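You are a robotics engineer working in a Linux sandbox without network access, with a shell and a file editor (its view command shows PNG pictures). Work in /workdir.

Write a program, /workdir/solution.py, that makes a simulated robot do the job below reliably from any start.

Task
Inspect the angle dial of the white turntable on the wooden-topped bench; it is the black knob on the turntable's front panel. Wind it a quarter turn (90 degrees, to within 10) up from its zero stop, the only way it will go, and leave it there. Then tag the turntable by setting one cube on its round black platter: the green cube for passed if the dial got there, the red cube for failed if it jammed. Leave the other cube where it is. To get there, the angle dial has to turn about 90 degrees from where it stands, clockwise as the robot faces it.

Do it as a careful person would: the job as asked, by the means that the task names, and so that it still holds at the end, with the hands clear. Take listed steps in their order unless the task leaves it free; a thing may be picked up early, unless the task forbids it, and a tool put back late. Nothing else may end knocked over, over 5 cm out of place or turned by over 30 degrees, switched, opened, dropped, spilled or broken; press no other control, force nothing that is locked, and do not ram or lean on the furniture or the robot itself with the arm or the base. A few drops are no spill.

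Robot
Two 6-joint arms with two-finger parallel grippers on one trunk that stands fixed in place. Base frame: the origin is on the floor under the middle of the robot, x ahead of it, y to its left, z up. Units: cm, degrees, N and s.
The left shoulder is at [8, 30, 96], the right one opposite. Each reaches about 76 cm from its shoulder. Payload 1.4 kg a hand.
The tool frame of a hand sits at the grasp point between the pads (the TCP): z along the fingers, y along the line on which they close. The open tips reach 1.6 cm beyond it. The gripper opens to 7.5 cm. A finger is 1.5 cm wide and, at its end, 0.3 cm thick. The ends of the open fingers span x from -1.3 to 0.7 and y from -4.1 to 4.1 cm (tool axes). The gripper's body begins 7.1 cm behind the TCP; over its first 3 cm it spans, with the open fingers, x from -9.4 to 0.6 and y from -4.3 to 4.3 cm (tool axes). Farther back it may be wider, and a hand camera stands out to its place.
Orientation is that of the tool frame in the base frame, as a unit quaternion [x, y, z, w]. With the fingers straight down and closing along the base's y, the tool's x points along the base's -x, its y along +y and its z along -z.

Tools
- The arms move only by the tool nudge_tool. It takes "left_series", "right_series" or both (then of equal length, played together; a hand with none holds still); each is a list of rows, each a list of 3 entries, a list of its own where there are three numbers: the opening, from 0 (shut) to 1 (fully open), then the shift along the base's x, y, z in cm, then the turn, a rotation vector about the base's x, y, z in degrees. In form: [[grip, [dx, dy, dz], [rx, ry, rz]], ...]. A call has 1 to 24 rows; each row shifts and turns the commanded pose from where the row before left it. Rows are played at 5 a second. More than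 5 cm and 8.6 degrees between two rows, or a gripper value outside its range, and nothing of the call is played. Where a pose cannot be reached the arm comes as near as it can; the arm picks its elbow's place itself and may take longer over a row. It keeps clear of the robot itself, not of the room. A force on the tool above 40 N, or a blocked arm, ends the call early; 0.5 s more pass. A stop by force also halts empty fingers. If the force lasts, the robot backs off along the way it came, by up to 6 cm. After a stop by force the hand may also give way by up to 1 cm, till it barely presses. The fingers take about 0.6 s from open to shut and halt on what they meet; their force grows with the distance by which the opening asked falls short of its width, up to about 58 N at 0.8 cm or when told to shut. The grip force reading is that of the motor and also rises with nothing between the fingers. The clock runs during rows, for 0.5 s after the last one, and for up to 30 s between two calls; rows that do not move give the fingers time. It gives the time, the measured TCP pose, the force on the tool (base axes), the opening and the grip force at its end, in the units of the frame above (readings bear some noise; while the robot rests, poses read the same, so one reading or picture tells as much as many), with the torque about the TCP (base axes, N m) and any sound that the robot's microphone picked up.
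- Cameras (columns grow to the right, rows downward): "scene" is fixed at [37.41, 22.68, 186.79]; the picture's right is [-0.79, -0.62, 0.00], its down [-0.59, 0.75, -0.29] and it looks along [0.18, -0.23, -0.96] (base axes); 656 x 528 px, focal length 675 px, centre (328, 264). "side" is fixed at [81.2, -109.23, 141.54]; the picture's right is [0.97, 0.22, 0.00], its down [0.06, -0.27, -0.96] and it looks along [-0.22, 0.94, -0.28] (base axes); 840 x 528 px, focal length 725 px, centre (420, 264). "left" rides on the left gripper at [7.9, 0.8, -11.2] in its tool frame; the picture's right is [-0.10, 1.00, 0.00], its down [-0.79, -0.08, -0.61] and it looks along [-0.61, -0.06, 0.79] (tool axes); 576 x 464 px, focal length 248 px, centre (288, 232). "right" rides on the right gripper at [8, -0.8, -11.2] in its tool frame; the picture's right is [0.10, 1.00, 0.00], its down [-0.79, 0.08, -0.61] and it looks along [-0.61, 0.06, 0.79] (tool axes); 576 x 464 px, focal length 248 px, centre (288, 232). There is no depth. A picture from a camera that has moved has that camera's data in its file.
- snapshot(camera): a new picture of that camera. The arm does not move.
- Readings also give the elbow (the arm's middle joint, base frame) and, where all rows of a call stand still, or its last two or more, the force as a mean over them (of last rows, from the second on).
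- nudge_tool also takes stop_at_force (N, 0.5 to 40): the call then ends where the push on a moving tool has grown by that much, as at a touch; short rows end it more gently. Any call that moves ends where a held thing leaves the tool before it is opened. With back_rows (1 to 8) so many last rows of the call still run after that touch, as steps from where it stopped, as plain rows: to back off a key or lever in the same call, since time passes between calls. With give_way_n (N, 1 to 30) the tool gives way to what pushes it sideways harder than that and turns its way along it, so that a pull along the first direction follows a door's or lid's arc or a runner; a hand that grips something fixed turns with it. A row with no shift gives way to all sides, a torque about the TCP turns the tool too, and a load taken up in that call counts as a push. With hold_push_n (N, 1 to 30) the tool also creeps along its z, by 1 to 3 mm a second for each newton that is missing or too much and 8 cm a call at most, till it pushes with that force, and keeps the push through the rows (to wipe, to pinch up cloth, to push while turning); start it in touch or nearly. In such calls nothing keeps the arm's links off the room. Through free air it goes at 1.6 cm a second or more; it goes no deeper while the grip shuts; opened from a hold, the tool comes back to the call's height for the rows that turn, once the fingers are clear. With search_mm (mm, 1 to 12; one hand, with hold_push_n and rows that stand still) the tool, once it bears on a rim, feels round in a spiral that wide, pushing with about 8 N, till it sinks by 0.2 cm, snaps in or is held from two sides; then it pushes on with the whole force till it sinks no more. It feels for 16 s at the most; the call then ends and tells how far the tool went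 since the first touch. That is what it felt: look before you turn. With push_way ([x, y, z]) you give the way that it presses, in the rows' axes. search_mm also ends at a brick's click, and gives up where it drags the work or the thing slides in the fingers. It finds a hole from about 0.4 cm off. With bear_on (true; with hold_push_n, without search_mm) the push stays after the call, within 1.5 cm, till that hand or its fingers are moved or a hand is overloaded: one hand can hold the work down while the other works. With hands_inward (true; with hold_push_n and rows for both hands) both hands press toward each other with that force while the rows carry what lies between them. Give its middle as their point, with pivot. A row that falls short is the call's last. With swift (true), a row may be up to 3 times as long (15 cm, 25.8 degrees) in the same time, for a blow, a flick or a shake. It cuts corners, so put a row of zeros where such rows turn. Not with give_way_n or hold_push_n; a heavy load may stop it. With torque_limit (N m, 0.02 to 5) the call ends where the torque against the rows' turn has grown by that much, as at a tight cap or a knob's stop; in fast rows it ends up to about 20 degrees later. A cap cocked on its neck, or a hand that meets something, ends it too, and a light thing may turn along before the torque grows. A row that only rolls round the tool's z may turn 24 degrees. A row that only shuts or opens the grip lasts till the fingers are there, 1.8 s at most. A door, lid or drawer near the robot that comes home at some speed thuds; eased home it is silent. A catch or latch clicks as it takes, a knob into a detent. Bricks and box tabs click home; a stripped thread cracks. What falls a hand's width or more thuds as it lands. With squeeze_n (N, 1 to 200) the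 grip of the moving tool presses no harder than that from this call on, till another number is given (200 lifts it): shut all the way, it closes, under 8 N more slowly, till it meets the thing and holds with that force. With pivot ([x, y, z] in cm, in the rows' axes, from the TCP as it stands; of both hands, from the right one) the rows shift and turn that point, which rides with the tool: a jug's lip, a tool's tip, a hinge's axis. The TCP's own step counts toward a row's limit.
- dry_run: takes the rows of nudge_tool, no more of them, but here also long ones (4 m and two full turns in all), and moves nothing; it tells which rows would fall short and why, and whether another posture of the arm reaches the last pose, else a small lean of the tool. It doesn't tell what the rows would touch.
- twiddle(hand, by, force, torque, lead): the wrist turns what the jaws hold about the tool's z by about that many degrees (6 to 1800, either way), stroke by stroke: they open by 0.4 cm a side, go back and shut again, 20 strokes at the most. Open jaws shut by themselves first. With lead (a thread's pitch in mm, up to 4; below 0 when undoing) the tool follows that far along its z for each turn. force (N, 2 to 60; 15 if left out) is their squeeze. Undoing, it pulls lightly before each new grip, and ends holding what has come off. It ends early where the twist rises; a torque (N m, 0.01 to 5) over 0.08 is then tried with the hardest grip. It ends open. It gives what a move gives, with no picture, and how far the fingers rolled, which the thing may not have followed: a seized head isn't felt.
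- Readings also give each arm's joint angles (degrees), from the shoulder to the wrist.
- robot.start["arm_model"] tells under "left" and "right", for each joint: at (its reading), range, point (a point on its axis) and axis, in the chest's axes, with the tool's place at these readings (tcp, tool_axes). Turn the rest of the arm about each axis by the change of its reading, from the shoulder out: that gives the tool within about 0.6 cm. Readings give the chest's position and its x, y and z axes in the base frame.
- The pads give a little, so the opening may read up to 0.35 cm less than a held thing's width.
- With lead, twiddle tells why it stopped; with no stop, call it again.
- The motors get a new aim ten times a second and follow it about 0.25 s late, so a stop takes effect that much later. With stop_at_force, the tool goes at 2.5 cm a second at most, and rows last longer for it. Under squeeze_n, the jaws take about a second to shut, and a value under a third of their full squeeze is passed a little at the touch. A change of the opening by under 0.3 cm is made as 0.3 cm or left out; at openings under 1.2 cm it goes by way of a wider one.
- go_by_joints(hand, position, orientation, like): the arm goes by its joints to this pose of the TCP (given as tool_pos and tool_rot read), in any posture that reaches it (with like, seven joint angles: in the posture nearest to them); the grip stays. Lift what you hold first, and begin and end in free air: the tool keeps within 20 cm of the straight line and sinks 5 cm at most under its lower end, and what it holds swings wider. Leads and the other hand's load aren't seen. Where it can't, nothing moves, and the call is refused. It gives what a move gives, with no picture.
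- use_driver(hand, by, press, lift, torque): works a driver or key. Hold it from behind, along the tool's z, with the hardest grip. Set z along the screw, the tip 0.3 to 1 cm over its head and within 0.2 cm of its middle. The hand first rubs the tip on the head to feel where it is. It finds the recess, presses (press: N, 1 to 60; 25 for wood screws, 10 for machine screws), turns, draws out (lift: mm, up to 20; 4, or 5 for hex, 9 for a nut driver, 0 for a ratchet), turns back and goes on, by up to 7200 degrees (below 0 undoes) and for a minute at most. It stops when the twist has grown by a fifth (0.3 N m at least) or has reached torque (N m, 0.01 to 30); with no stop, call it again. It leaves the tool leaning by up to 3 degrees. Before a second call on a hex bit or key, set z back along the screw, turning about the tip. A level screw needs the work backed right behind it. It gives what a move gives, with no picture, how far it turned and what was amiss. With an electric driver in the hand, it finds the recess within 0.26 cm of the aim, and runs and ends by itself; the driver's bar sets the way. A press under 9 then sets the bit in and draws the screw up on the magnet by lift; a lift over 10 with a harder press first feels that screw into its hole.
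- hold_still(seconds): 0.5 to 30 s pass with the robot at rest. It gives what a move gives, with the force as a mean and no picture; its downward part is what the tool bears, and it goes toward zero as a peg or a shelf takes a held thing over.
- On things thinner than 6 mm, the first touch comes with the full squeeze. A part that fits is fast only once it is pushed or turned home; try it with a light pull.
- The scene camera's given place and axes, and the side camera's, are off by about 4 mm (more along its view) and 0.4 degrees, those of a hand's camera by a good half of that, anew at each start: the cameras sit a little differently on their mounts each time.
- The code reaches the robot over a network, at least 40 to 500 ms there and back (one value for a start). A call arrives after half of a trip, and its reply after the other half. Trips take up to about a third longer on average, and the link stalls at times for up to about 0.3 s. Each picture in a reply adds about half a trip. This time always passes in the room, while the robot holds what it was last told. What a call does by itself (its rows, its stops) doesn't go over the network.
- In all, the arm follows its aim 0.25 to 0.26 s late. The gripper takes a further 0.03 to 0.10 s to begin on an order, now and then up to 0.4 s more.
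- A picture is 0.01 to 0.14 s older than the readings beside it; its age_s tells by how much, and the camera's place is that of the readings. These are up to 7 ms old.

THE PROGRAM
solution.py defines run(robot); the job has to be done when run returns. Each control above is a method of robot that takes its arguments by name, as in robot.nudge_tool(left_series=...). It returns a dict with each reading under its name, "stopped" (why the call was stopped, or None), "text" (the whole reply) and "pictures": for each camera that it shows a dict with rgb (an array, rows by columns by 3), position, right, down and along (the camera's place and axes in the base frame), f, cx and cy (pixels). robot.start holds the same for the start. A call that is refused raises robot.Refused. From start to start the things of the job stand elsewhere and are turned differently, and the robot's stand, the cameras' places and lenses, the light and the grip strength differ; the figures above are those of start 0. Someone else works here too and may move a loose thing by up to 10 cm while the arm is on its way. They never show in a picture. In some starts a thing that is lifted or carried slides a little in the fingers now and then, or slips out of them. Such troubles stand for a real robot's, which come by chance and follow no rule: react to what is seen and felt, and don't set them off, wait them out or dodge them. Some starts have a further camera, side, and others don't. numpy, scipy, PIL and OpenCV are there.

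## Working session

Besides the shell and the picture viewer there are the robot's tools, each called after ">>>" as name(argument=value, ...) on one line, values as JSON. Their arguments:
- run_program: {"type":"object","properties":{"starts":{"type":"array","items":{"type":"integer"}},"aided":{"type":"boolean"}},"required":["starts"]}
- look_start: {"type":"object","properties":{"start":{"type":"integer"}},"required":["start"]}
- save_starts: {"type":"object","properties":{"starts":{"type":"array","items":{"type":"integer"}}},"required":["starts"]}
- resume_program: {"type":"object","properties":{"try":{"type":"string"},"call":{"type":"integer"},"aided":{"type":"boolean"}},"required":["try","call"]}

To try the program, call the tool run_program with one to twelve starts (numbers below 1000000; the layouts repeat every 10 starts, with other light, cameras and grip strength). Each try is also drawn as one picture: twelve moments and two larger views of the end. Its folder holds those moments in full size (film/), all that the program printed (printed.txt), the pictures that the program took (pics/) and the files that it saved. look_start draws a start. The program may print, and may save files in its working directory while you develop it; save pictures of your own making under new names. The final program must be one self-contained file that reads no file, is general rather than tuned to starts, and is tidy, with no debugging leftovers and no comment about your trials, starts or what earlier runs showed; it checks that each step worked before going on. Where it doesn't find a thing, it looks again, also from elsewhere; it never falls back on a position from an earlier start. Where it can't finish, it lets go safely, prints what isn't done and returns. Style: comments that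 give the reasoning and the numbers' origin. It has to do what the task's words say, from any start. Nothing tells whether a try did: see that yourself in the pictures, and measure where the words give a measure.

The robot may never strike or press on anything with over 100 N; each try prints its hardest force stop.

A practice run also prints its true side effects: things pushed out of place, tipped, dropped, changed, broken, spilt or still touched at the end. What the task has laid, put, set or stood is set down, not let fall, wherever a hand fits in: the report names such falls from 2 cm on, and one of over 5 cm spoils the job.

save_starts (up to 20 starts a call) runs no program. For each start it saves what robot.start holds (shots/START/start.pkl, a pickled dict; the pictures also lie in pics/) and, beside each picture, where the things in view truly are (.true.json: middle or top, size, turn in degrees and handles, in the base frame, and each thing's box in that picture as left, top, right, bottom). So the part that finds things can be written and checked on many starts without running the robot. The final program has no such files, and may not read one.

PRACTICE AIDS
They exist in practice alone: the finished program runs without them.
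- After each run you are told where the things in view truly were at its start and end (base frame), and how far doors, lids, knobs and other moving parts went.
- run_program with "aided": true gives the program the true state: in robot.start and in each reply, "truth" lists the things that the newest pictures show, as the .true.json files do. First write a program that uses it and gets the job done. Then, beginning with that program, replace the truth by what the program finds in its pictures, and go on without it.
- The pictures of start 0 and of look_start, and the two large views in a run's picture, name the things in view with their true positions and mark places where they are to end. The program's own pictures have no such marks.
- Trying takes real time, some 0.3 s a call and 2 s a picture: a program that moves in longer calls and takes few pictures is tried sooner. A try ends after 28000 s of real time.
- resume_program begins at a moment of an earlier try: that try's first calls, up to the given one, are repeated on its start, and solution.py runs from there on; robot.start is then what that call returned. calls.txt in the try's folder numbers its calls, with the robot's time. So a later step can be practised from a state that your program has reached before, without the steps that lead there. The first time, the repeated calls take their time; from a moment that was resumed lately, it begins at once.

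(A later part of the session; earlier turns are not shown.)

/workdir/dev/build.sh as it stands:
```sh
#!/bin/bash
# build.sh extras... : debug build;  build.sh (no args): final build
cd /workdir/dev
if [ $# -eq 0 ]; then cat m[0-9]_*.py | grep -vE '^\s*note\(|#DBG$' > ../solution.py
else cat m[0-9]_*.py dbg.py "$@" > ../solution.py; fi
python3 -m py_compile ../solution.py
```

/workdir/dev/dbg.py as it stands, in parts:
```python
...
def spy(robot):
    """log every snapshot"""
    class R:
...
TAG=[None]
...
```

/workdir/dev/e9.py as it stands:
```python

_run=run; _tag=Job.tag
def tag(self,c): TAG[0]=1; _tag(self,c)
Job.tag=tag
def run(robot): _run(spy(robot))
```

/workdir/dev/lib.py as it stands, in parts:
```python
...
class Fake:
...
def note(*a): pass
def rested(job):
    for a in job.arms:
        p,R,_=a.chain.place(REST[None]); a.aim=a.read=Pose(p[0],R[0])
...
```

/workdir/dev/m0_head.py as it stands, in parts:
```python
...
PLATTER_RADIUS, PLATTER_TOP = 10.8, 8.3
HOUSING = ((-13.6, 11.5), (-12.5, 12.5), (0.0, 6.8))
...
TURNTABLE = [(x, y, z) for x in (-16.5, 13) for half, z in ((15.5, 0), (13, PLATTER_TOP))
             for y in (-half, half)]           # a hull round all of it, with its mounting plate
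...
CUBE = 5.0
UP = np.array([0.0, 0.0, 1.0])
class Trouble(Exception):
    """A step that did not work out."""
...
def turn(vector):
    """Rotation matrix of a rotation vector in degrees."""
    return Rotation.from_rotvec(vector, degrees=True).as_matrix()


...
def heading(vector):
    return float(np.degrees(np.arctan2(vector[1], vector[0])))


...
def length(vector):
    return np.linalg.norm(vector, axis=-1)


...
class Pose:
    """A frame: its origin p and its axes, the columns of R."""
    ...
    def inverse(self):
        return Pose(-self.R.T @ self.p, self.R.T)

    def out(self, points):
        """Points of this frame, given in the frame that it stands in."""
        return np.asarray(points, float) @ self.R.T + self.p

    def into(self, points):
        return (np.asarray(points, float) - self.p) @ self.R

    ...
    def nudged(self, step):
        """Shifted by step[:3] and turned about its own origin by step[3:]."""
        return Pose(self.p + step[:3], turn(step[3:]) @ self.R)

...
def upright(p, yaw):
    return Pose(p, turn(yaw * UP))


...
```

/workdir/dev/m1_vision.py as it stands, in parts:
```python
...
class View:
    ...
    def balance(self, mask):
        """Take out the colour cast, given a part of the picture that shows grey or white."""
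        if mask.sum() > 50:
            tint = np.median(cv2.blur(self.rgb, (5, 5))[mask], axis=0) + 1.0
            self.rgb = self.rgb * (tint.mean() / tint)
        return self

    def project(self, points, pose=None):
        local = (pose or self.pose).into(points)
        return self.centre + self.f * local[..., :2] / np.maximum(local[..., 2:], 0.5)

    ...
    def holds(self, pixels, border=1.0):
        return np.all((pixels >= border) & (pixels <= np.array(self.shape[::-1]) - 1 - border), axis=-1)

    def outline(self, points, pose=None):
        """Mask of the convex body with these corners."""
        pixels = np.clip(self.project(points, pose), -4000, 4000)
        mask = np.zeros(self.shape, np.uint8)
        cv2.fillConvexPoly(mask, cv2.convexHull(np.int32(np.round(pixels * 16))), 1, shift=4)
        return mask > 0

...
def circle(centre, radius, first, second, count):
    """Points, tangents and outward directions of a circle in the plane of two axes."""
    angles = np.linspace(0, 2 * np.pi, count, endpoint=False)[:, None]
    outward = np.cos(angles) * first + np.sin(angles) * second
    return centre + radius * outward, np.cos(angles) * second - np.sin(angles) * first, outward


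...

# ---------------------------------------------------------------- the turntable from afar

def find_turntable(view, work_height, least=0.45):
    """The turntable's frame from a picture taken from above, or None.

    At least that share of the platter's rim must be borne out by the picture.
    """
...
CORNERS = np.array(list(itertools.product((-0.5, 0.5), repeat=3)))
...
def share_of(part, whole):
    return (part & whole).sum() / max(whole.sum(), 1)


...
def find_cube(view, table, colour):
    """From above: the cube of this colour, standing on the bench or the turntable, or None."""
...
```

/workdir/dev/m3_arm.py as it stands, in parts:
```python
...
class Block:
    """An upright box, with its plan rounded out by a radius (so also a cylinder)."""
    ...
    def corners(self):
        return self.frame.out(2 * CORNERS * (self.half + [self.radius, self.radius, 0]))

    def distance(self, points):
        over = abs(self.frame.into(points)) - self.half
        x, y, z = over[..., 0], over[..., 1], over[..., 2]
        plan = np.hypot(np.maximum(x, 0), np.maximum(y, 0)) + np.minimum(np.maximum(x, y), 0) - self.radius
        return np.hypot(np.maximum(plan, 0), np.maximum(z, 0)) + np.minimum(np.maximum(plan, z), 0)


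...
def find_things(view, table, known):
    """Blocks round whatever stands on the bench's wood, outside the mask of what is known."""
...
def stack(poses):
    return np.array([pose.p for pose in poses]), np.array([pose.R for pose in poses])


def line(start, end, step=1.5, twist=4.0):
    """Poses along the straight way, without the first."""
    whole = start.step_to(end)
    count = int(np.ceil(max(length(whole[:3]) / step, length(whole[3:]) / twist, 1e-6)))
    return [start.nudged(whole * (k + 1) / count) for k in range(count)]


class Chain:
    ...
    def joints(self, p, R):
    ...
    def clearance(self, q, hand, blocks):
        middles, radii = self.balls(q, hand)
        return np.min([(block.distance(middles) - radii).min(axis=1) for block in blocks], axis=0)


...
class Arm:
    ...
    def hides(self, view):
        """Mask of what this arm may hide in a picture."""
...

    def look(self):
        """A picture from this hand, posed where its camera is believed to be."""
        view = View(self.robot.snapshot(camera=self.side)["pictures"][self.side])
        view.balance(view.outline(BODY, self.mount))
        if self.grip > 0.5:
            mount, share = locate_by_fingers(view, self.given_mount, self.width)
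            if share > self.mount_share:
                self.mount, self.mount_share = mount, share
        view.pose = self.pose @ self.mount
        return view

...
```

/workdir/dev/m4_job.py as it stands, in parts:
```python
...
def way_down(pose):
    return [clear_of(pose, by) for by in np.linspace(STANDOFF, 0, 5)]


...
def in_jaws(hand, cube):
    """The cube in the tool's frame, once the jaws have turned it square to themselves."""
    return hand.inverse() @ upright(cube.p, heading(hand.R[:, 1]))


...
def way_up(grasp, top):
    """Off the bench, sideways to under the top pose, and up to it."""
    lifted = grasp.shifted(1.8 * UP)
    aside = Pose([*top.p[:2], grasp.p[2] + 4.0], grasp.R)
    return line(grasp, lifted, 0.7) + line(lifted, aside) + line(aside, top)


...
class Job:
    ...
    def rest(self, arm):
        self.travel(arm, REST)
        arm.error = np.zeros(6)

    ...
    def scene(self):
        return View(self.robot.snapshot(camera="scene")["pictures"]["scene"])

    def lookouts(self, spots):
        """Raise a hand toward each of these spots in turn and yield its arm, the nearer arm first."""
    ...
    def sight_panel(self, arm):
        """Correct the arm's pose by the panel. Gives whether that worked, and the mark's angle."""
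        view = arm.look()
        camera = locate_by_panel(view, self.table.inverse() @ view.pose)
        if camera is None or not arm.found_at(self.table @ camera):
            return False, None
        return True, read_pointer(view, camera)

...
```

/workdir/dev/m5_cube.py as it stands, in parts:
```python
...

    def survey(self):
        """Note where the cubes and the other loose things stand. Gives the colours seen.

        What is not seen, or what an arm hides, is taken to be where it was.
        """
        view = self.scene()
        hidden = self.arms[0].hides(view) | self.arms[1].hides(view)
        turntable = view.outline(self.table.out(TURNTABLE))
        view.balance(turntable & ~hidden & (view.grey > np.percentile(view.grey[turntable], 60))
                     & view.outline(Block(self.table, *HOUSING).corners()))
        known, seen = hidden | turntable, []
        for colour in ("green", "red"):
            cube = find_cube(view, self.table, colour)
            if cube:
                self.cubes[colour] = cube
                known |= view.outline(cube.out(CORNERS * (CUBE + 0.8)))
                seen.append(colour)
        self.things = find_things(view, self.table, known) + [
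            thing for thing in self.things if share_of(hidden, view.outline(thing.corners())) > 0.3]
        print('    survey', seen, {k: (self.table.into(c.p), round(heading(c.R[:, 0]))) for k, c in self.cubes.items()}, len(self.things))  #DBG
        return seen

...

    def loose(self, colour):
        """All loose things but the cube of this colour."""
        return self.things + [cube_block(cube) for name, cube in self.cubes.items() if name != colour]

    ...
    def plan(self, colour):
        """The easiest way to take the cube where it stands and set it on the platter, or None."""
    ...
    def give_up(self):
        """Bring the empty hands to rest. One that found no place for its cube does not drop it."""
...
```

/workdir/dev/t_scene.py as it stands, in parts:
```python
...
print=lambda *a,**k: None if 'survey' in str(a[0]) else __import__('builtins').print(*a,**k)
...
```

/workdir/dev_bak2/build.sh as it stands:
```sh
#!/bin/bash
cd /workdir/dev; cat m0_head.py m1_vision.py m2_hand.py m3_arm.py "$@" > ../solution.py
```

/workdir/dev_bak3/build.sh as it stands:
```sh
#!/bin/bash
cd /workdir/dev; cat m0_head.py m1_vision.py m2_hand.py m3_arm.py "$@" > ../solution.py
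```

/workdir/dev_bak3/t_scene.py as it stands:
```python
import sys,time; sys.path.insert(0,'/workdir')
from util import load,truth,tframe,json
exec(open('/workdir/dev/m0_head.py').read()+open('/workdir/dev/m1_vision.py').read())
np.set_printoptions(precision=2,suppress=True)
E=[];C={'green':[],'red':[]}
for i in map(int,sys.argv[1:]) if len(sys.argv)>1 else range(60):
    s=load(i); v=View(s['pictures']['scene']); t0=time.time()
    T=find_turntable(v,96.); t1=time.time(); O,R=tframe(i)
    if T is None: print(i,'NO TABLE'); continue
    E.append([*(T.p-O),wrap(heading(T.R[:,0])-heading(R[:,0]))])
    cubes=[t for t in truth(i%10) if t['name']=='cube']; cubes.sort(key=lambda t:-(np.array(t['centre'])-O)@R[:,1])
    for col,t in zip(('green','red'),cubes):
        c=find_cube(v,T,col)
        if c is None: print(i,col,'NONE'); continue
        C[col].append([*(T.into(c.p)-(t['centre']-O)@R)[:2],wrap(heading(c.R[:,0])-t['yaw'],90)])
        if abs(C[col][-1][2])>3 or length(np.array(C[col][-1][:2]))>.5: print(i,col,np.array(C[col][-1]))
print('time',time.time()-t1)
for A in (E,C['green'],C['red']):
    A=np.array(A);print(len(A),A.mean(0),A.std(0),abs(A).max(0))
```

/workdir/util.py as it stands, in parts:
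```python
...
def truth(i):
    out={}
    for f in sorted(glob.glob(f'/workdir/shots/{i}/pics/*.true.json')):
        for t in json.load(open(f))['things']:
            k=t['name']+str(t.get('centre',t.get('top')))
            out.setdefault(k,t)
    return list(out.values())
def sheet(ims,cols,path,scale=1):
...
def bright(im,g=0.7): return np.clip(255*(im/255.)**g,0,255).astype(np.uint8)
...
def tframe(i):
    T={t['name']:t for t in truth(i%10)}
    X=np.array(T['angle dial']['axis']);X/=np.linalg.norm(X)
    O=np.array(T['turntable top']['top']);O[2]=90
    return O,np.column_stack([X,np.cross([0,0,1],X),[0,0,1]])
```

```bash
cd /workdir; cp -r dev dev_bak4; cat dev/t_scene.py; python3 - <<'E'
p='dev/m5_cube.py'
s=open(p).read()
old=s[s.index("        turntable = view.outline(self.table.out(TURNTABLE))"):s.index("        for colour in (\"green\", \"red\"):")]
new='''        view.balance(view.outline(Block(self.table, *HOUSING).corners()) & ~hidden
                     & ~view.outline(self.table.out(RIM[0] + PLATTER_TOP * UP)))
        known, seen = hidden | view.outline(self.table.out(TURNTABLE)), []
'''
s=s.replace(old,new)
s=s.replace('''            thing for thing in self.things if share_of(hidden, view.outline(thing.corners())) > 0.3]''',
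'''            thing for thing in self.things if share_of(hidden, view.outline(thing.corners())) > 0.3]''')
open(p,'w').write(s)
E
grep -n "rim" dev/m1_vision.py
```

```text
exec(open('/workdir/dev/lib.py').read())
import os
E=[];C={'green':[],'red':[]}
ids=sorted(map(int,os.listdir('shots')))
if len(sys.argv)>1: ids=[i for i in ids if i>=int(sys.argv[1])]
print=lambda *a,**k: None if 'survey' in str(a[0]) else __import__('builtins').print(*a,**k)
for i in ids:
    job=Job(Fake(i)); v=job.scene(); O,R=tframe(i)
    for h in (95.7,96.3,96.02):
        T=find_turntable(v,h)
        if T is None: print(i,'NO TABLE'); continue
        E.append([*(T.p-O),wrap(heading(T.R[:,0])-heading(R[:,0]))])
        if abs(E[-1][3])>2 or length(np.array(E[-1][:3]))>2: print(i,h,np.array(E[-1]))
    if T is None: continue
    job.table=T; job.survey()
    cubes=[t for t in truth(i) if t['name']=='cube']; cubes.sort(key=lambda t:-(np.array(t['centre'])-O)@R[:,1])
    for col,t in zip(('green','red'),cubes):
        c=job.cubes.get(col)
        if c is None: print(i,col,'NONE'); continue
        C[col].append([*(T.into(c.p)-(t['centre']-O)@R)[:2],wrap(heading(c.R[:,0])-t['yaw'],90)])
        if abs(C[col][-1][2])>3 or length(np.array(C[col][-1][:2]))>.7: print(i,col,np.array(C[col][-1]))
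for A in (E,C['green'],C['red']):
    A=np.array(A);print(len(A),A.mean(0),A.std(0),abs(A).max(0))
125:    At least that share of the platter's rim must be borne out by the picture.
150:    rim = circle(np.zeros(3), PLATTER_RADIUS, *np.eye(3)[:2], 120)
151:    # Capping the brightness keeps the edge of the platter's shadow from passing for its rim.
152:    black = np.median(view.grey[view.outline(middle + 0.9 * rim[0])])
155:                              lambda pose: [(capped, 0.2 * black, *rim)], (7, 4, 3, 2))
```

```bash
cd /workdir; cat dev/t_look4.py; cat dev/lib.py; ls runs | tail -30
```

```text
exec(open('/workdir/dev/lib.py').read())
ims=[]
def hv(s):
    v=View(s); rd=s['read']; side=s['cam']
    tool=Pose(rd[side+'_tool_pos'],Rotation.from_quat(rd[side+'_tool_rot']).as_matrix())
    mount=tool.inverse()@v.pose
    v.balance(v.outline(BODY,mount)); return v,tool,mount
cases=[]
for run,st in (('018_start100',100),('018_start101',101),('018_start107',107),('027_start1005',1005),('027_start1000',1000)):
    O,R=tframe(st); T0=Pose(O,R); err=np.zeros(6)
    for s in snaps('runs/'+run):
        if s['cam']!='right' or s['read']['right_tool_pos'][2]<113: continue
        v,tool,mount=hv(s); v.pose=tool.nudged(err)@mount
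        c=locate_by_panel(v,T0.inverse()@v.pose)
        if c: err=tool.step_to(T0@c@mount.inverse()); v.pose=T0@c
        cubes=[find_cube(v,T0,col) for col in ('green','red')]
        if not any(cubes): continue
        hand=hand_balls(7.5,0); known=v.outline(hand[hand[:,3]==0,:3],mount)|v.outline(T0.out(TURNTABLE))
        known=ndimage.binary_dilation(known,iterations=6)
        for cu in cubes:
            if cu: known|=v.outline(cu.out(CORNERS*(CUBE+0.8)))
        th=find_things(v,T0,known)
        im=bright(s['rgb']).copy(); im[known]=im[known]//2
        for b in th:
            P=v.project(b.corners())
            for i,j in itertools.combinations(range(8),2):
                if abs(CORNERS[i]-CORNERS[j]).sum()==1: cv2.line(im,tuple(map(int,P[i])),tuple(map(int,P[j])),(255,0,255),1)
        print(run,c is not None,[(T0.into(b.frame.p).round().tolist(),b.half.round(1).tolist()) for b in th])
        if not ims or abs(ims[-1][::-1,::-1].astype(int)-im).mean()>8: ims.append(im[::-1,::-1])
print(len(ims))
sheet([i[180:] for i in ims[:9]],3,'v/a.png',0.8)
import sys,time,glob,pickle; sys.path.insert(0,'/workdir')
from util import load,truth,tframe,json,sheet,bright,snaps,rect
exec(''.join(open(f).read() for f in sorted(glob.glob('/workdir/dev/m[0-9]_*.py'))))
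np.set_printoptions(precision=2,suppress=True,linewidth=200)
class Fake:
    def __init__(s,i): s.start=load(i)
    def snapshot(s,camera): return {'pictures':s.start['pictures']}
def note(*a): pass
def rested(job):
    for a in job.arms:
        p,R,_=a.chain.place(REST[None]); a.aim=a.read=Pose(p[0],R[0])
exec('def show_plan'+open('/workdir/dev/dbg.py').read().split('def show_plan')[1])
015_start94
016_start72
017_start101
017_start89
017_start99
018_start100
018_start101
018_start107
019_start110
019_start111
019_start112
019_start113
019_start114
019_start115
019_start116
019_start117
019_start118
019_start119
021_start112
025_start110
025_start111
025_start112
025_start118
026_start112
027_start1000
027_start1001
027_start1002
027_start1004
027_start1005
027_start1013
```

```bash
cd /workdir; python3 - <<'E'
p='dev/m1_vision.py'
s=open(p).read()
s=s.replace('''# ---------------------------------------------------------------- the turntable from afar

''','''# ---------------------------------------------------------------- the turntable from afar

RIM = circle(np.zeros(3), PLATTER_RADIUS, *np.eye(3)[:2], 120)


''')
s=s.replace("    rim = circle(np.zeros(3), PLATTER_RADIUS, *np.eye(3)[:2], 120)\n","")
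s=s.replace("middle + 0.9 * rim[0]","middle + 0.9 * RIM[0]").replace("0.2 * black, *rim)","0.2 * black, *RIM)")
open(p,'w').write(s)

p='dev/m5_cube.py'
s=open(p).read()
a=s.index("    def survey(self):"); b=s.index("    def loose(self, colour):")
new='''    def things_in(self, view, hidden):
        """Blocks round what a picture shows besides the turntable and the cubes."""
        hulls = [self.table.out(TURNTABLE)] + [cube.out(CORNERS * (CUBE + 0.8)) for cube in self.cubes.values()]
        return find_things(view, self.table, np.any([hidden] + [view.outline(hull) for hull in hulls], axis=0))

    def survey(self):
        """Note where the cubes and the other loose things stand. Gives the colours seen.

        What is not seen, or what an arm hides, is taken to be where it was.
        """
        view = self.scene()
        hidden = self.arms[0].hides(view) | self.arms[1].hides(view)
        platter = view.outline(self.table.out(RIM[0] + PLATTER_TOP * UP))
        view.balance(view.outline(Block(self.table, *HOUSING).corners()) & ~platter & ~hidden)
        found = {colour: find_cube(view, self.table, colour) for colour in ("green", "red")}
        seen = {colour: cube for colour, cube in found.items() if cube}
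        self.cubes.update(seen)
        self.things = self.things_in(view, hidden) + [
            thing for thing in self.things
            if share_of(hidden, view.outline(thing.corners())) > 0.3 or not view.holds(view.project(thing.frame.p))]
        print('    survey', list(seen), {k: (self.table.into(c.p), round(heading(c.R[:, 0]))) for k, c in self.cubes.items()}, len(self.things))  #DBG
        return set(seen)

    def locate(self, colour):
        """Where the cube is now: from above or, failing that twice, from the raised hands."""
        if colour in self.survey() or colour in self.survey():
            return self.cubes[colour]
        for arm in self.lookouts(self.table.out([(-10, y, 0) for y in (-15, -40, 10)])):
            self.sight_panel(arm)       # where the panel is in view, this takes out the hand's lean
            view = arm.look()
            cube = find_cube(view, self.table, colour)
            note(f"lookout {cube and self.table.into(cube.p)}", arm)
            if cube:
                self.cubes[colour] = cube
                # Its neighbours may be out of the scene camera's sight too; the survey keeps those.
                # From so low, their blocks come out too deep, and none can be where the cube is.
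                self.things += [thing for thing in self.things_in(view, arm.hides_from_own(view))
                                if thing.distance(cube.p) > CUBE / 2]
                self.rest(arm)
                self.survey()
                return self.cubes[colour]
        raise Trouble(f"the {colour} cube is not to be found")

'''
s=s[:a]+new+s[b:]
open(p,'w').write(s)

p='dev/m3_arm.py'
s=open(p).read()
s=s.replace('''    def look(self):
''','''    def hides_from_own(self, view):
        """Mask of what the open hand hides in its own camera's picture."""
        hand = self.hand()
        return ndimage.binary_dilation(view.outline(hand[hand[:, 3] == 0, :3], self.mount), iterations=6)

    def look(self):
''')
open(p,'w').write(s)
E
cat dev/t_plan.py; time python3 dev/t_scene.py
```

```text
exec(open('/workdir/dev/lib.py').read())
for i in map(int,sys.argv[1:]):
    job=Job(Fake(i)); job.table=find_turntable(job.scene(),96.); _p=print; print=lambda *a,**k:None; job.survey(); print=_p; rested(job)
    for c in job.cubes:
        t0=time.time(); print(i,c,end=' ')
        job.plan(c); print('      %.1fs'%(time.time()-t0),end=' ')
11 red NONE
16 red NONE
21 red NONE
51 red NONE
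121 95.7 [ 0.58  0.76 -1.81  0.12]
121 96.3 [ 0.59  0.75 -1.82  0.12]
121 96.02 [ 0.58  0.76 -1.8   0.12]
121 red NONE
127 green [-0.68  0.28  0.13]
127 red [-0.99  0.3  -0.78]
131 red NONE
1001 red NONE
1006 red NONE
1029 red NONE
1041 red NONE
420 [0.06 0.05 0.08 0.08] [0.49 0.48 0.6  0.43] [1.23 1.38 1.82 1.62]
140 [-0.05  0.01 -0.17] [0.14 0.1  0.46] [0.68 0.28 1.33]
130 [-0.06  0.04 -0.13] [0.22 0.13 0.37] [0.99 0.3  1.59]
real	1m51.078s
user	1m49.015s
sys	0m1.982s
```

```bash
cd /workdir; cat > /tmp/t1.py <<'E'
exec(open('/workdir/dev/lib.py').read())
ims=[]
for i in (11,16,21,51,121,131,1001,1006,1029,1041):
    job=Job(Fake(i)); v=job.scene(); O,R=tframe(i)
    cubes=[t for t in truth(i) if t['name']=='cube']; cubes.sort(key=lambda t:-(np.array(t['centre'])-O)@R[:,1])
    if len(cubes)<2: print(i,'one only'); continue
    c=v.project(np.array(cubes[1]['centre'])).astype(int)
    im=np.pad(bright(job.robot.start['pictures']['scene']['rgb']),((60,60),(60,60),(0,0)))[c[1]:c[1]+120,c[0]:c[0]+120]
    ims.append(im)
sheet(ims,5,'v/a.png',1.5)
E
python3 /tmp/t1.py
```

```text
(no output)
```

View /workdir/v/a.png

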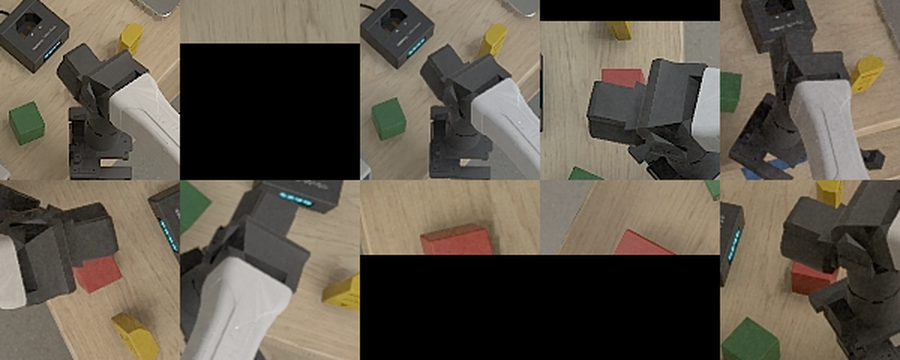

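```bash
cd /workdir; python3 - <<'E'
import sys; sys.path.insert(0,'/workdir')
from util import *
for t in truth(1006): print(t)
E
nproc
```

```text
{'name': 'angle dial', 'centre': [60.0, 3.8, 93.1], 'handles': [[59.6, 3.8, 93.1]], 'moves': 'turns', 'axis': [1.0, 0.0, 0.0], 'pivot': [61.2, 3.8, 93.1], 'now': -0.0, 'shut_open': [0.0, 120.0], 'box': [38, 421, 74, 457]}
{'name': 'cube', 'centre': [64.8, -26.1, 92.5], 'size': [5.0, 5.0, 5.0], 'yaw': -20.0, 'tilt': 0, 'foot_top_z': [90.0, 95.0]}
{'name': 'turntable top', 'top': [74.8, -4.0, 98.3], 'size': [14.0, 14.0], 'yaw': -180.0}
{'name': 'cube', 'centre': [62.0, -41.9, 92.5], 'size': [5.0, 5.0, 5.0], 'yaw': -180.0, 'tilt': 0, 'foot_top_z': [90.0, 95.0]}
{'name': 'turntable start button', 'centre': [61.3, -12.7, 93.8], 'handles': [[60.9, -12.7, 93.8]], 'moves': 'slides', 'axis': [1.0, 0.0, 0.0], 'now': -0.0, 'shut_open': [0.0, 0.2]}
{'name': 'battery pack', 'centre': [62.8, -51.9, 94.0], 'size': [4.4, 2.7, 8.0], 'yaw': -87.0, 'tilt': 0, 'foot_top_z': [90.0, 98.0]}
{'name': 'battery charger', 'centre': [77.8, -40.0, 92.1], 'size': [10.0, 10.0, 4.2], 'yaw': -90.0, 'tilt': 0, 'foot_top_z': [90.0, 94.2]}
{'name': 'left instrument bench drawer', 'centre': [74.4, -12.1, 77.7], 'handles': [[56.4, -12.1, 79.8]], 'moves': 'slides', 'axis': [-1.0, 0.0, 0.0], 'now': 0.0, 'shut_open': [0.0, 41.5], 'box': [0, 276, 350, 351]}
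{'name': 'turntable platter', 'centre': [74.8, -4.0, 97.8], 'moves': 'turns', 'axis': [0.0, 0.0, 1.0], 'pivot': [74.8, -4.0, 97.4], 'now': 0.0, 'shut_open': [0.0, 360.0]}
2
```

```bash
cd /workdir; cat > dev/t_true.py <<'E'
exec(open('/workdir/dev/lib.py').read())
import os,builtins
print=lambda *a,**k:None
show_plan=lambda *a:None
ids=sorted(map(int,os.listdir('shots')))[int(sys.argv[1])::2]
for i in ids:
    job=Job(Fake(i)); O,R=tframe(i); job.table=find_turntable(job.scene(),96.); T=Pose(O,R)
    job.survey(); rested(job)
    fix=job.table@T.inverse()
    things=[t for t in truth(i) if 'size' in t and len(t['size'])==3]
    P=job.plan('green')
    if P is None: builtins.print(i,'NO PLAN'); continue
    res=[]
    for t in things:
        b=Block(fix@upright(t['centre'],t['yaw']),*[(-s/2,s/2) for s in t['size']])
        if length(b.frame.p-P.cube.p)<2: continue
        a=P.arm; held=in_jaws(P.grasp,P.cube)
        c1=a.chain.clearance(a.chain.joints(*stack(way_down(P.grasp))),a.hand(P.width),[b]).min()
        hand=np.vstack([a.hand(CUBE),np.pad(held.out(CORNERS*CUBE),((0,0),(0,1)))])
        c2=a.chain.clearance(a.chain.joints(*stack(way_up(P.grasp,P.top)+line(P.top,P.hover))),hand,[b]).min()
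        res.append((round(min(c1,c2),1),t['name']))
    builtins.print(i,'red' in job.cubes,sorted(res)[:2],flush=True)
E
(timeout 560 python3 dev/t_true.py 0 > /tmp/o0 &  timeout 560 python3 dev/t_true.py 1 > /tmp/o1; wait); cat /tmp/o0 /tmp/o1 | wc -l; cat /tmp/o0 /tmp/o1 | awk '{v=$3; gsub(/[^0-9.-]/,"",v); print}' | sed 's/np.float64//g' | sort -t'(' -k3 -n | head -20; grep -h -E "False|NO" /tmp/o0 /tmp/o1| sed 's/np.float64//g'
```

```text
140
12 True [((-1.6), 'battery pack'), ((1.5), 'cube')]
122 True [((-1.3), 'battery pack'), ((1.3), 'cube')]
1042 True [((-0.5), 'battery pack'), ((1.6), 'cube')]
14 True [((1.1), 'cube'), ((6.4), 'battery pack')]
144 True [((1.3), 'cube'), ((6.3), 'battery pack')]
1024 True [((1.4), 'cube'), ((6.2), 'battery pack')]
1034 True [((1.4), 'cube'), ((6.1), 'battery pack')]
1054 True [((1.4), 'cube'), ((6.0), 'battery pack')]
112 True [((1.4), 'cube'), ((4.1), 'battery pack')]
134 True [((1.4), 'cube'), ((6.2), 'battery pack')]
34 True [((1.4), 'cube'), ((6.2), 'battery pack')]
54 True [((1.4), 'cube'), ((6.3), 'battery pack')]
1014 True [((1.5), 'cube'), ((6.2), 'battery pack')]
1044 True [((1.5), 'cube'), ((6.2), 'battery pack')]
124 True [((1.5), 'cube'), ((6.1), 'battery pack')]
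142 True [((1.5), 'cube'), ((4.4), 'battery pack')]
154 True [((1.5), 'cube'), ((6.2), 'battery pack')]
24 True [((1.5), 'cube'), ((6.2), 'battery pack')]
44 True [((1.5), 'cube'), ((6.2), 'battery pack')]
1002 True [((1.6), 'cube'), ((5.0), 'battery pack')]
16 False [((8.5), 'battery charger'), ((9.2), 'cube')]
131 False [((6.1), 'cube'), ((7.2), 'battery charger')]
1006 False [((8.7), 'battery charger'), ((9.3), 'cube')]
11 False [((6.1), 'cube'), ((7.4), 'battery charger')]
21 False [((5.9), 'cube'), ((7.1), 'battery charger')]
51 False [((6.1), 'cube'), ((7.3), 'battery charger')]
121 False [((6.0), 'cube'), ((7.3), 'battery charger')]
1001 False [((6.0), 'cube'), ((7.3), 'battery charger')]
1029 False [((5.2), 'cube'), ((9.1), 'battery charger')]
1041 False [((6.1), 'cube'), ((7.2), 'battery charger')]
```

```bash
cd /workdir; cat > /tmp/t1.py <<'E'
exec(open('/workdir/dev/lib.py').read())
ims=[]
for i in (12,122,1042):
    job=Job(Fake(i)); v=job.scene(); O,R=tframe(i); job.table=find_turntable(v,96.); job.survey()
    im=bright(job.robot.start['pictures']['scene']['rgb']).copy()
    h=job.arms[1].hides(v); im[h]=im[h]*0.7
    pk=[t for t in truth(i) if t['name']=='battery pack'][0]; print(pk)
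    for bl,col in [(b,(255,0,255)) for b in job.things]+[(Block(upright(pk['centre'],pk['yaw']),*[(-s/2,s/2) for s in pk['size']]),(0,255,255))]:
        P=v.project(bl.corners())
        for a,b in itertools.combinations(range(8),2):
            if abs(CORNERS[a]-CORNERS[b]).sum()==1: cv2.line(im,tuple(map(int,P[a])),tuple(map(int,P[b])),col,1)
    ims.append(im)
sheet(ims,3,'v/a.png',0.7)
E
python3 /tmp/t1.py
```

```text
    survey ['green', 'red'] {'green': (array([ -8.62, -19.06,   2.5 ]), -21), 'red': (array([-13.12, -28.16,   2.5 ]), 0)} 5
{'name': 'battery pack', 'centre': [52.8, -37.0, 94.0], 'size': [4.4, 2.7, 8.0], 'yaw': -87.0, 'tilt': 0, 'foot_top_z': [90.0, 98.0]}
    survey ['green', 'red'] {'green': (array([ -8.43, -18.88,   2.5 ]), -22), 'red': (array([-12.86, -27.98,   2.5 ]), -1)} 6
{'name': 'battery pack', 'centre': [52.8, -37.0, 94.0], 'size': [4.4, 2.7, 8.0], 'yaw': -87.0, 'tilt': 0, 'foot_top_z': [90.0, 98.0]}
    survey ['green', 'red'] {'green': (array([ -8.47, -18.93,   2.5 ]), -21), 'red': (array([-12.9 , -28.02,   2.5 ]), 0)} 6
{'name': 'battery pack', 'centre': [52.8, -37.0, 94.0], 'size': [4.4, 2.7, 8.0], 'yaw': -87.0, 'tilt': 0, 'foot_top_z': [90.0, 98.0]}
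```

View /workdir/v/a.png

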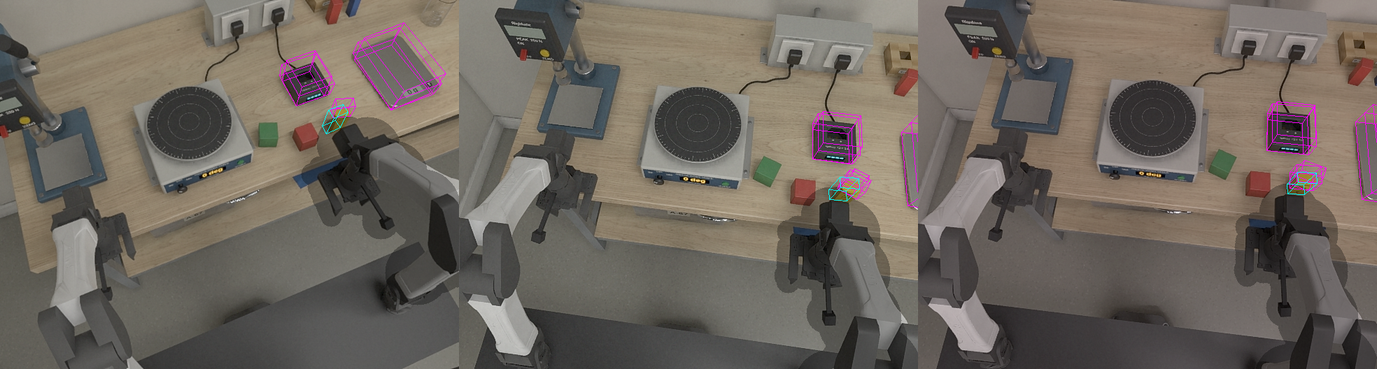

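```bash
cd /workdir; cat > dev/e13.py <<'E'
# scene camera "misses" the turntable
_ft=find_turntable
def find_turntable(view,h,least=0.45): return None if least==0.45 else _ft(view,h,least)
E
cat > dev/e14.py <<'E'
# stale cube position at first, then a failed set-down
def run(robot):
    job=Job(spy(robot))
    job.find_turntable(); TAG[0]=1
    rng=np.random.default_rng(int(abs(robot.start['pictures']['scene']['f'])*100))
    loc=job.locate
    def locate(colour):
        job.locate=loc
        c=loc(colour)
        for _ in range(30):
            a=rng.uniform(0,360); r=rng.uniform(2,9)
            job.cubes[colour]=c.nudged(np.r_[turn(a*UP)@[r,0,0],0,0,rng.uniform(-20,20)])
            if job.table.into(job.cubes[colour].p)[0]>-16 and job.plan(colour): break
        print('STALE by',r,a)
        return job.cubes[colour]
    job.locate=locate
    sd=job.set_down
    def set_down(plan,hand,width):
        job.set_down=sd
        raise Trouble('test: no set down')
    job.set_down=set_down
    try: job.tag('green'); print('DONE')
    except Trouble as t: print('FAILED',t); job.give_up()
E
dev/build.sh e9.py e13.py; cat dev/show.sh
```

```text
#!/bin/bash
# compact log
grep -vE " down | mark |shut|opened" $1/log.txt | sed -E 's/ +/ /g; s/lead \[[^]]*\] //' | cut -c1-${2:-190}
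```

>>> run_program(starts=[1010,1011,1012,1016], aided=true)

```text
start 1010: the program ran to its end; ended at 132 s after 80 calls; force stops 0; side effects: none; picture: runs/028_start1010/film.png
truly, at the start (base frame, cm): angle dial middle [60.0, 13.8, 93.1], turned to -0.0 degrees (shut 0.0, open 120.0); cube middle [62.0, -11.1, 92.5], turned 20.0 degrees; turntable top top [74.8, 6.0, 98.3], turned -180.0 degrees; cube middle [58.8, -26.0, 92.5], turned -180.0 degrees; battery pack middle [59.6, -36.0, 94.0], turned -87.0 degrees; turntable start button middle [61.3, -2.7, 93.8], slid to -0.0 (shut 0.0, open 0.2); battery charger middle [77.8, -30.0, 92.1], turned -90.0 degrees; kitchen scale tare button middle [64.4, -62.8, 91.9], slid to -0.0 (shut 0.0, open 0.2); kitchen scale middle [72.8, -57.0, 90.9], turned -88.0 degrees; turntable platter middle [74.8, 6.0, 97.8], turned to 0.0 degrees (shut 0.0, open 360.0)
truly, at the end (base frame, cm): angle dial middle [60.0, 13.8, 93.1], turned to 88.6 degrees (shut 0.0, open 120.0); cube middle [70.1, 4.8, 100.8], turned 15.0 degrees; turntable top top [74.8, 6.0, 98.3], turned 180.0 degrees; cube middle [58.8, -26.0, 92.5], turned -180.0 degrees; battery pack middle [59.6, -36.0, 94.0], turned -87.0 degrees
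truly, parts that move: angle dial turns from 0 (shut) to 120 (open) degrees: -0 at the start, -0 to 88.6 on the way, 88.6 at the end; turntable start button slides from 0 (shut) to 2 (open) mm: -0 at the start, -0 to -0 on the way, -0 at the end; kitchen scale tare button slides from 0 (shut) to 2 (open) mm: -0 at the start, -0 to -0 on the way, -0 at the end; turntable platter turns from 0 (shut) to 360 (open) degrees: 0 at the start, 0 to 0 on the way, -0 at the end; left instrument bench drawer slides from 0 (shut) to 415 (open) mm: 0 at the start, 0 to 0 on the way, 0 at the end; zero button slides from 0 (shut) to 2 (open) mm: -0 at the start, -0 to -0 on the way, -0 at the end; force gauge switch turns from -18 (shut) to 18 (open) degrees: -18 at the start, -18 to -18 on the way, -18 at the end; force probe slides from 0 (shut) to 100 (open) mm: -0 at the start, -0 to -0 on the way, -0 at the end

start 1011: the program ran to its end; ended at 143 s after 91 calls; force stops 0; side effects: none; picture: runs/028_start1011/film.png
truly, at the start (base frame, cm): angle dial middle [48.6, -36.2, 93.1], turned to -0.0 degrees (shut 0.0, open 120.0); cube middle [32.1, -62.2, 92.5], turned 111.0 degrees; turntable top top [53.6, -52.2, 98.3], turned 135.0 degrees; cube middle [19.7, -68.0, 92.5], turned 135.0 degrees; turntable start button middle [37.9, -48.8, 93.8], slid to -0.0 (shut 0.0, open 0.2); battery pack middle [13.2, -75.6, 94.0], turned -132.0 degrees; battery charger middle [30.3, -79.8, 92.1], turned -135.0 degrees; turntable platter middle [53.6, -52.2, 97.8], turned to 0.0 degrees (shut 0.0, open 360.0); left instrument bench drawer middle [47.6, -57.6, 77.7], slid to 0.0 (shut 0.0, open 41.5); kitchen scale middle [7.6, -95.3, 90.9], turned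 -133.0 degrees; battery charger cord middle [40.8, -89.9, 90.9]
truly, at the end (base frame, cm): angle dial middle [48.6, -36.2, 93.1], turned to 90.8 degrees (shut 0.0, open 120.0); cube middle [54.7, -52.8, 100.8], turned 156.0 degrees; turntable top top [53.6, -52.2, 98.3], turned 135.0 degrees; turntable start button middle [37.9, -48.8, 93.8], slid to -0.0 (shut 0.0, open 0.2); turntable platter middle [53.6, -52.2, 97.8], turned to -0.0 degrees (shut 0.0, open 360.0); cube middle [19.7, -68.0, 92.5], turned 135.0 degrees; left instrument bench drawer middle [47.6, -57.6, 77.7], slid to 0.0 (shut 0.0, open 41.5)
truly, parts that move: angle dial turns from 0 (shut) to 120 (open) degrees: -0 at the start, -0 to 90.8 on the way, 90.8 at the end; turntable start button slides from 0 (shut) to 2 (open) mm: -0 at the start, -0 to -0 on the way, -0 at the end; turntable platter turns from 0 (shut) to 360 (open) degrees: 0 at the start, 0 to 0 on the way, -0 at the end; left instrument bench drawer slides from 0 (shut) to 415 (open) mm: 0 at the start, 0 to 0 on the way, 0 at the end; zero button slides from 0 (shut) to 2 (open) mm: -0 at the start, -0 to -0 on the way, -0 at the end; force gauge switch turns from -18 (shut) to 18 (open) degrees: -18 at the start, -18 to -18 on the way, -18 at the end; force probe slides from 0 (shut) to 100 (open) mm: -0 at the start, -0 to -0 on the way, -0 at the end; press lever turns from 0 (shut) to 90 (open) degrees: -0 at the start, -0 to -0 on the way, -0 at the end

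start 1012: the program ran to its end; ended at 229 s after 141 calls; force stops 3, the hardest at 44 N; side effects: none; picture: runs/028_start1012/film.png
truly, at the start (base frame, cm): angle dial middle [50.0, 8.8, 93.1], turned to -0.0 degrees (shut 0.0, open 120.0); cube middle [56.4, -17.9, 92.5], turned 159.0 degrees; turntable top top [64.8, 1.0, 98.3], turned -180.0 degrees; cube middle [52.0, -27.0, 92.5], turned -180.0 degrees; battery pack middle [52.8, -37.0, 94.0], turned -87.0 degrees; turntable start button middle [51.3, -7.7, 93.8], slid to -0.0 (shut 0.0, open 0.2); battery charger middle [67.8, -35.0, 92.1], turned -90.0 degrees; force probe middle [69.2, 35.0, 113.0], slid to -0.0 (shut 0.0, open 10.0); force gauge switch middle [62.8, 37.2, 119.6], turned to -18.0 degrees (shut -18.0, open 18.0); zero button middle [63.8, 32.9, 119.9], slid to -0.0 (shut 0.0, open 0.2); turntable platter middle [64.8, 1.0, 97.8], turned to 0.0 degrees (shut 0.0, open 360.0); left instrument bench drawer middle [64.4, -7.1, 77.7], slid to 0.0 (shut 0.0, open 41.5)
truly, at the end (base frame, cm): angle dial middle [50.0, 8.8, 93.1], turned to 89.6 degrees (shut 0.0, open 120.0); cube middle [57.1, -18.7, 92.5], turned 152.0 degrees; turntable top top [64.8, 1.0, 98.3], turned -180.0 degrees; cube middle [52.0, -27.0, 92.5], turned -180.0 degrees; battery pack middle [52.8, -37.0, 94.0], turned -87.0 degrees; turntable start button middle [51.3, -7.7, 93.8], slid to -0.0 (shut 0.0, open 0.2); force gauge switch middle [62.8, 37.2, 119.6], turned to -18.0 degrees (shut -18.0, open 18.0); zero button middle [63.8, 32.9, 119.9], slid to -0.0 (shut 0.0, open 0.2); battery charger middle [67.8, -35.0, 92.1], turned -90.0 degrees
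truly, parts that move: angle dial turns from 0 (shut) to 120 (open) degrees: -0 at the start, -0 to 89.6 on the way, 89.6 at the end; turntable start button slides from 0 (shut) to 2 (open) mm: -0 at the start, -0 to -0 on the way, -0 at the end; force probe slides from 0 (shut) to 100 (open) mm: -0 at the start, -0 to -0 on the way, -0 at the end; force gauge switch turns from -18 (shut) to 18 (open) degrees: -18 at the start, -18 to -18 on the way, -18 at the end; zero button slides from 0 (shut) to 2 (open) mm: -0 at the start, -0 to -0 on the way, -0 at the end; turntable platter turns from 0 (shut) to 360 (open) degrees: 0 at the start, 0 to 0 on the way, 0 at the end; left instrument bench drawer slides from 0 (shut) to 415 (open) mm: 0 at the start, 0 to 0 on the way, 0 at the end; press lever turns from 0 (shut) to 90 (open) degrees: -0 at the start, -0 to -0 on the way, -0 at the end

start 1016: the program ran to its end; ended at 148 s after 87 calls; force stops 0; side effects: none; picture: runs/028_start1016/film.png
truly, at the start (base frame, cm): angle dial middle [60.0, 3.8, 93.1], turned to -0.0 degrees (shut 0.0, open 120.0); cube middle [64.8, -26.1, 92.5], turned -20.0 degrees; turntable top top [74.8, -4.0, 98.3], turned -180.0 degrees; cube middle [62.0, -41.9, 92.5], turned -180.0 degrees; turntable start button middle [61.3, -12.7, 93.8], slid to -0.0 (shut 0.0, open 0.2); battery pack middle [62.8, -51.9, 94.0], turned -87.0 degrees; battery charger middle [77.8, -40.0, 92.1], turned -90.0 degrees; left instrument bench drawer middle [74.4, -12.1, 77.7], slid to 0.0 (shut 0.0, open 41.5); turntable platter middle [74.8, -4.0, 97.8], turned to 0.0 degrees (shut 0.0, open 360.0)
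truly, at the end (base frame, cm): angle dial middle [60.0, 3.8, 93.1], turned to 89.2 degrees (shut 0.0, open 120.0); cube middle [72.7, -5.6, 100.8], turned 9.0 degrees; turntable top top [74.8, -4.0, 98.3], turned -180.0 degrees; cube middle [62.0, -41.9, 92.5], turned -180.0 degrees; turntable start button middle [61.3, -12.7, 93.8], slid to -0.0 (shut 0.0, open 0.2); battery pack middle [62.8, -51.9, 94.0], turned -87.0 degrees
truly, parts that move: angle dial turns from 0 (shut) to 120 (open) degrees: -0 at the start, -0 to 89.2 on the way, 89.2 at the end; turntable start button slides from 0 (shut) to 2 (open) mm: -0 at the start, -0 to -0 on the way, -0 at the end; left instrument bench drawer slides from 0 (shut) to 415 (open) mm: 0 at the start, 0 to 0 on the way, 0 at the end; turntable platter turns from 0 (shut) to 360 (open) degrees: 0 at the start, 0 to 0 on the way, 0 at the end; zero button slides from 0 (shut) to 2 (open) mm: -0 at the start, -0 to -0 on the way, -0 at the end; force gauge switch turns from -18 (shut) to 18 (open) degrees: -18 at the start, -18 to -18 on the way, -18 at the end; force probe slides from 0 (shut) to 100 (open) mm: -0 at the start, -0 to -0 on the way, -0 at the end; press lever turns from 0 (shut) to 90 (open) degrees: -0 at the start, -0 to -0 on the way, -0 at the end
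```

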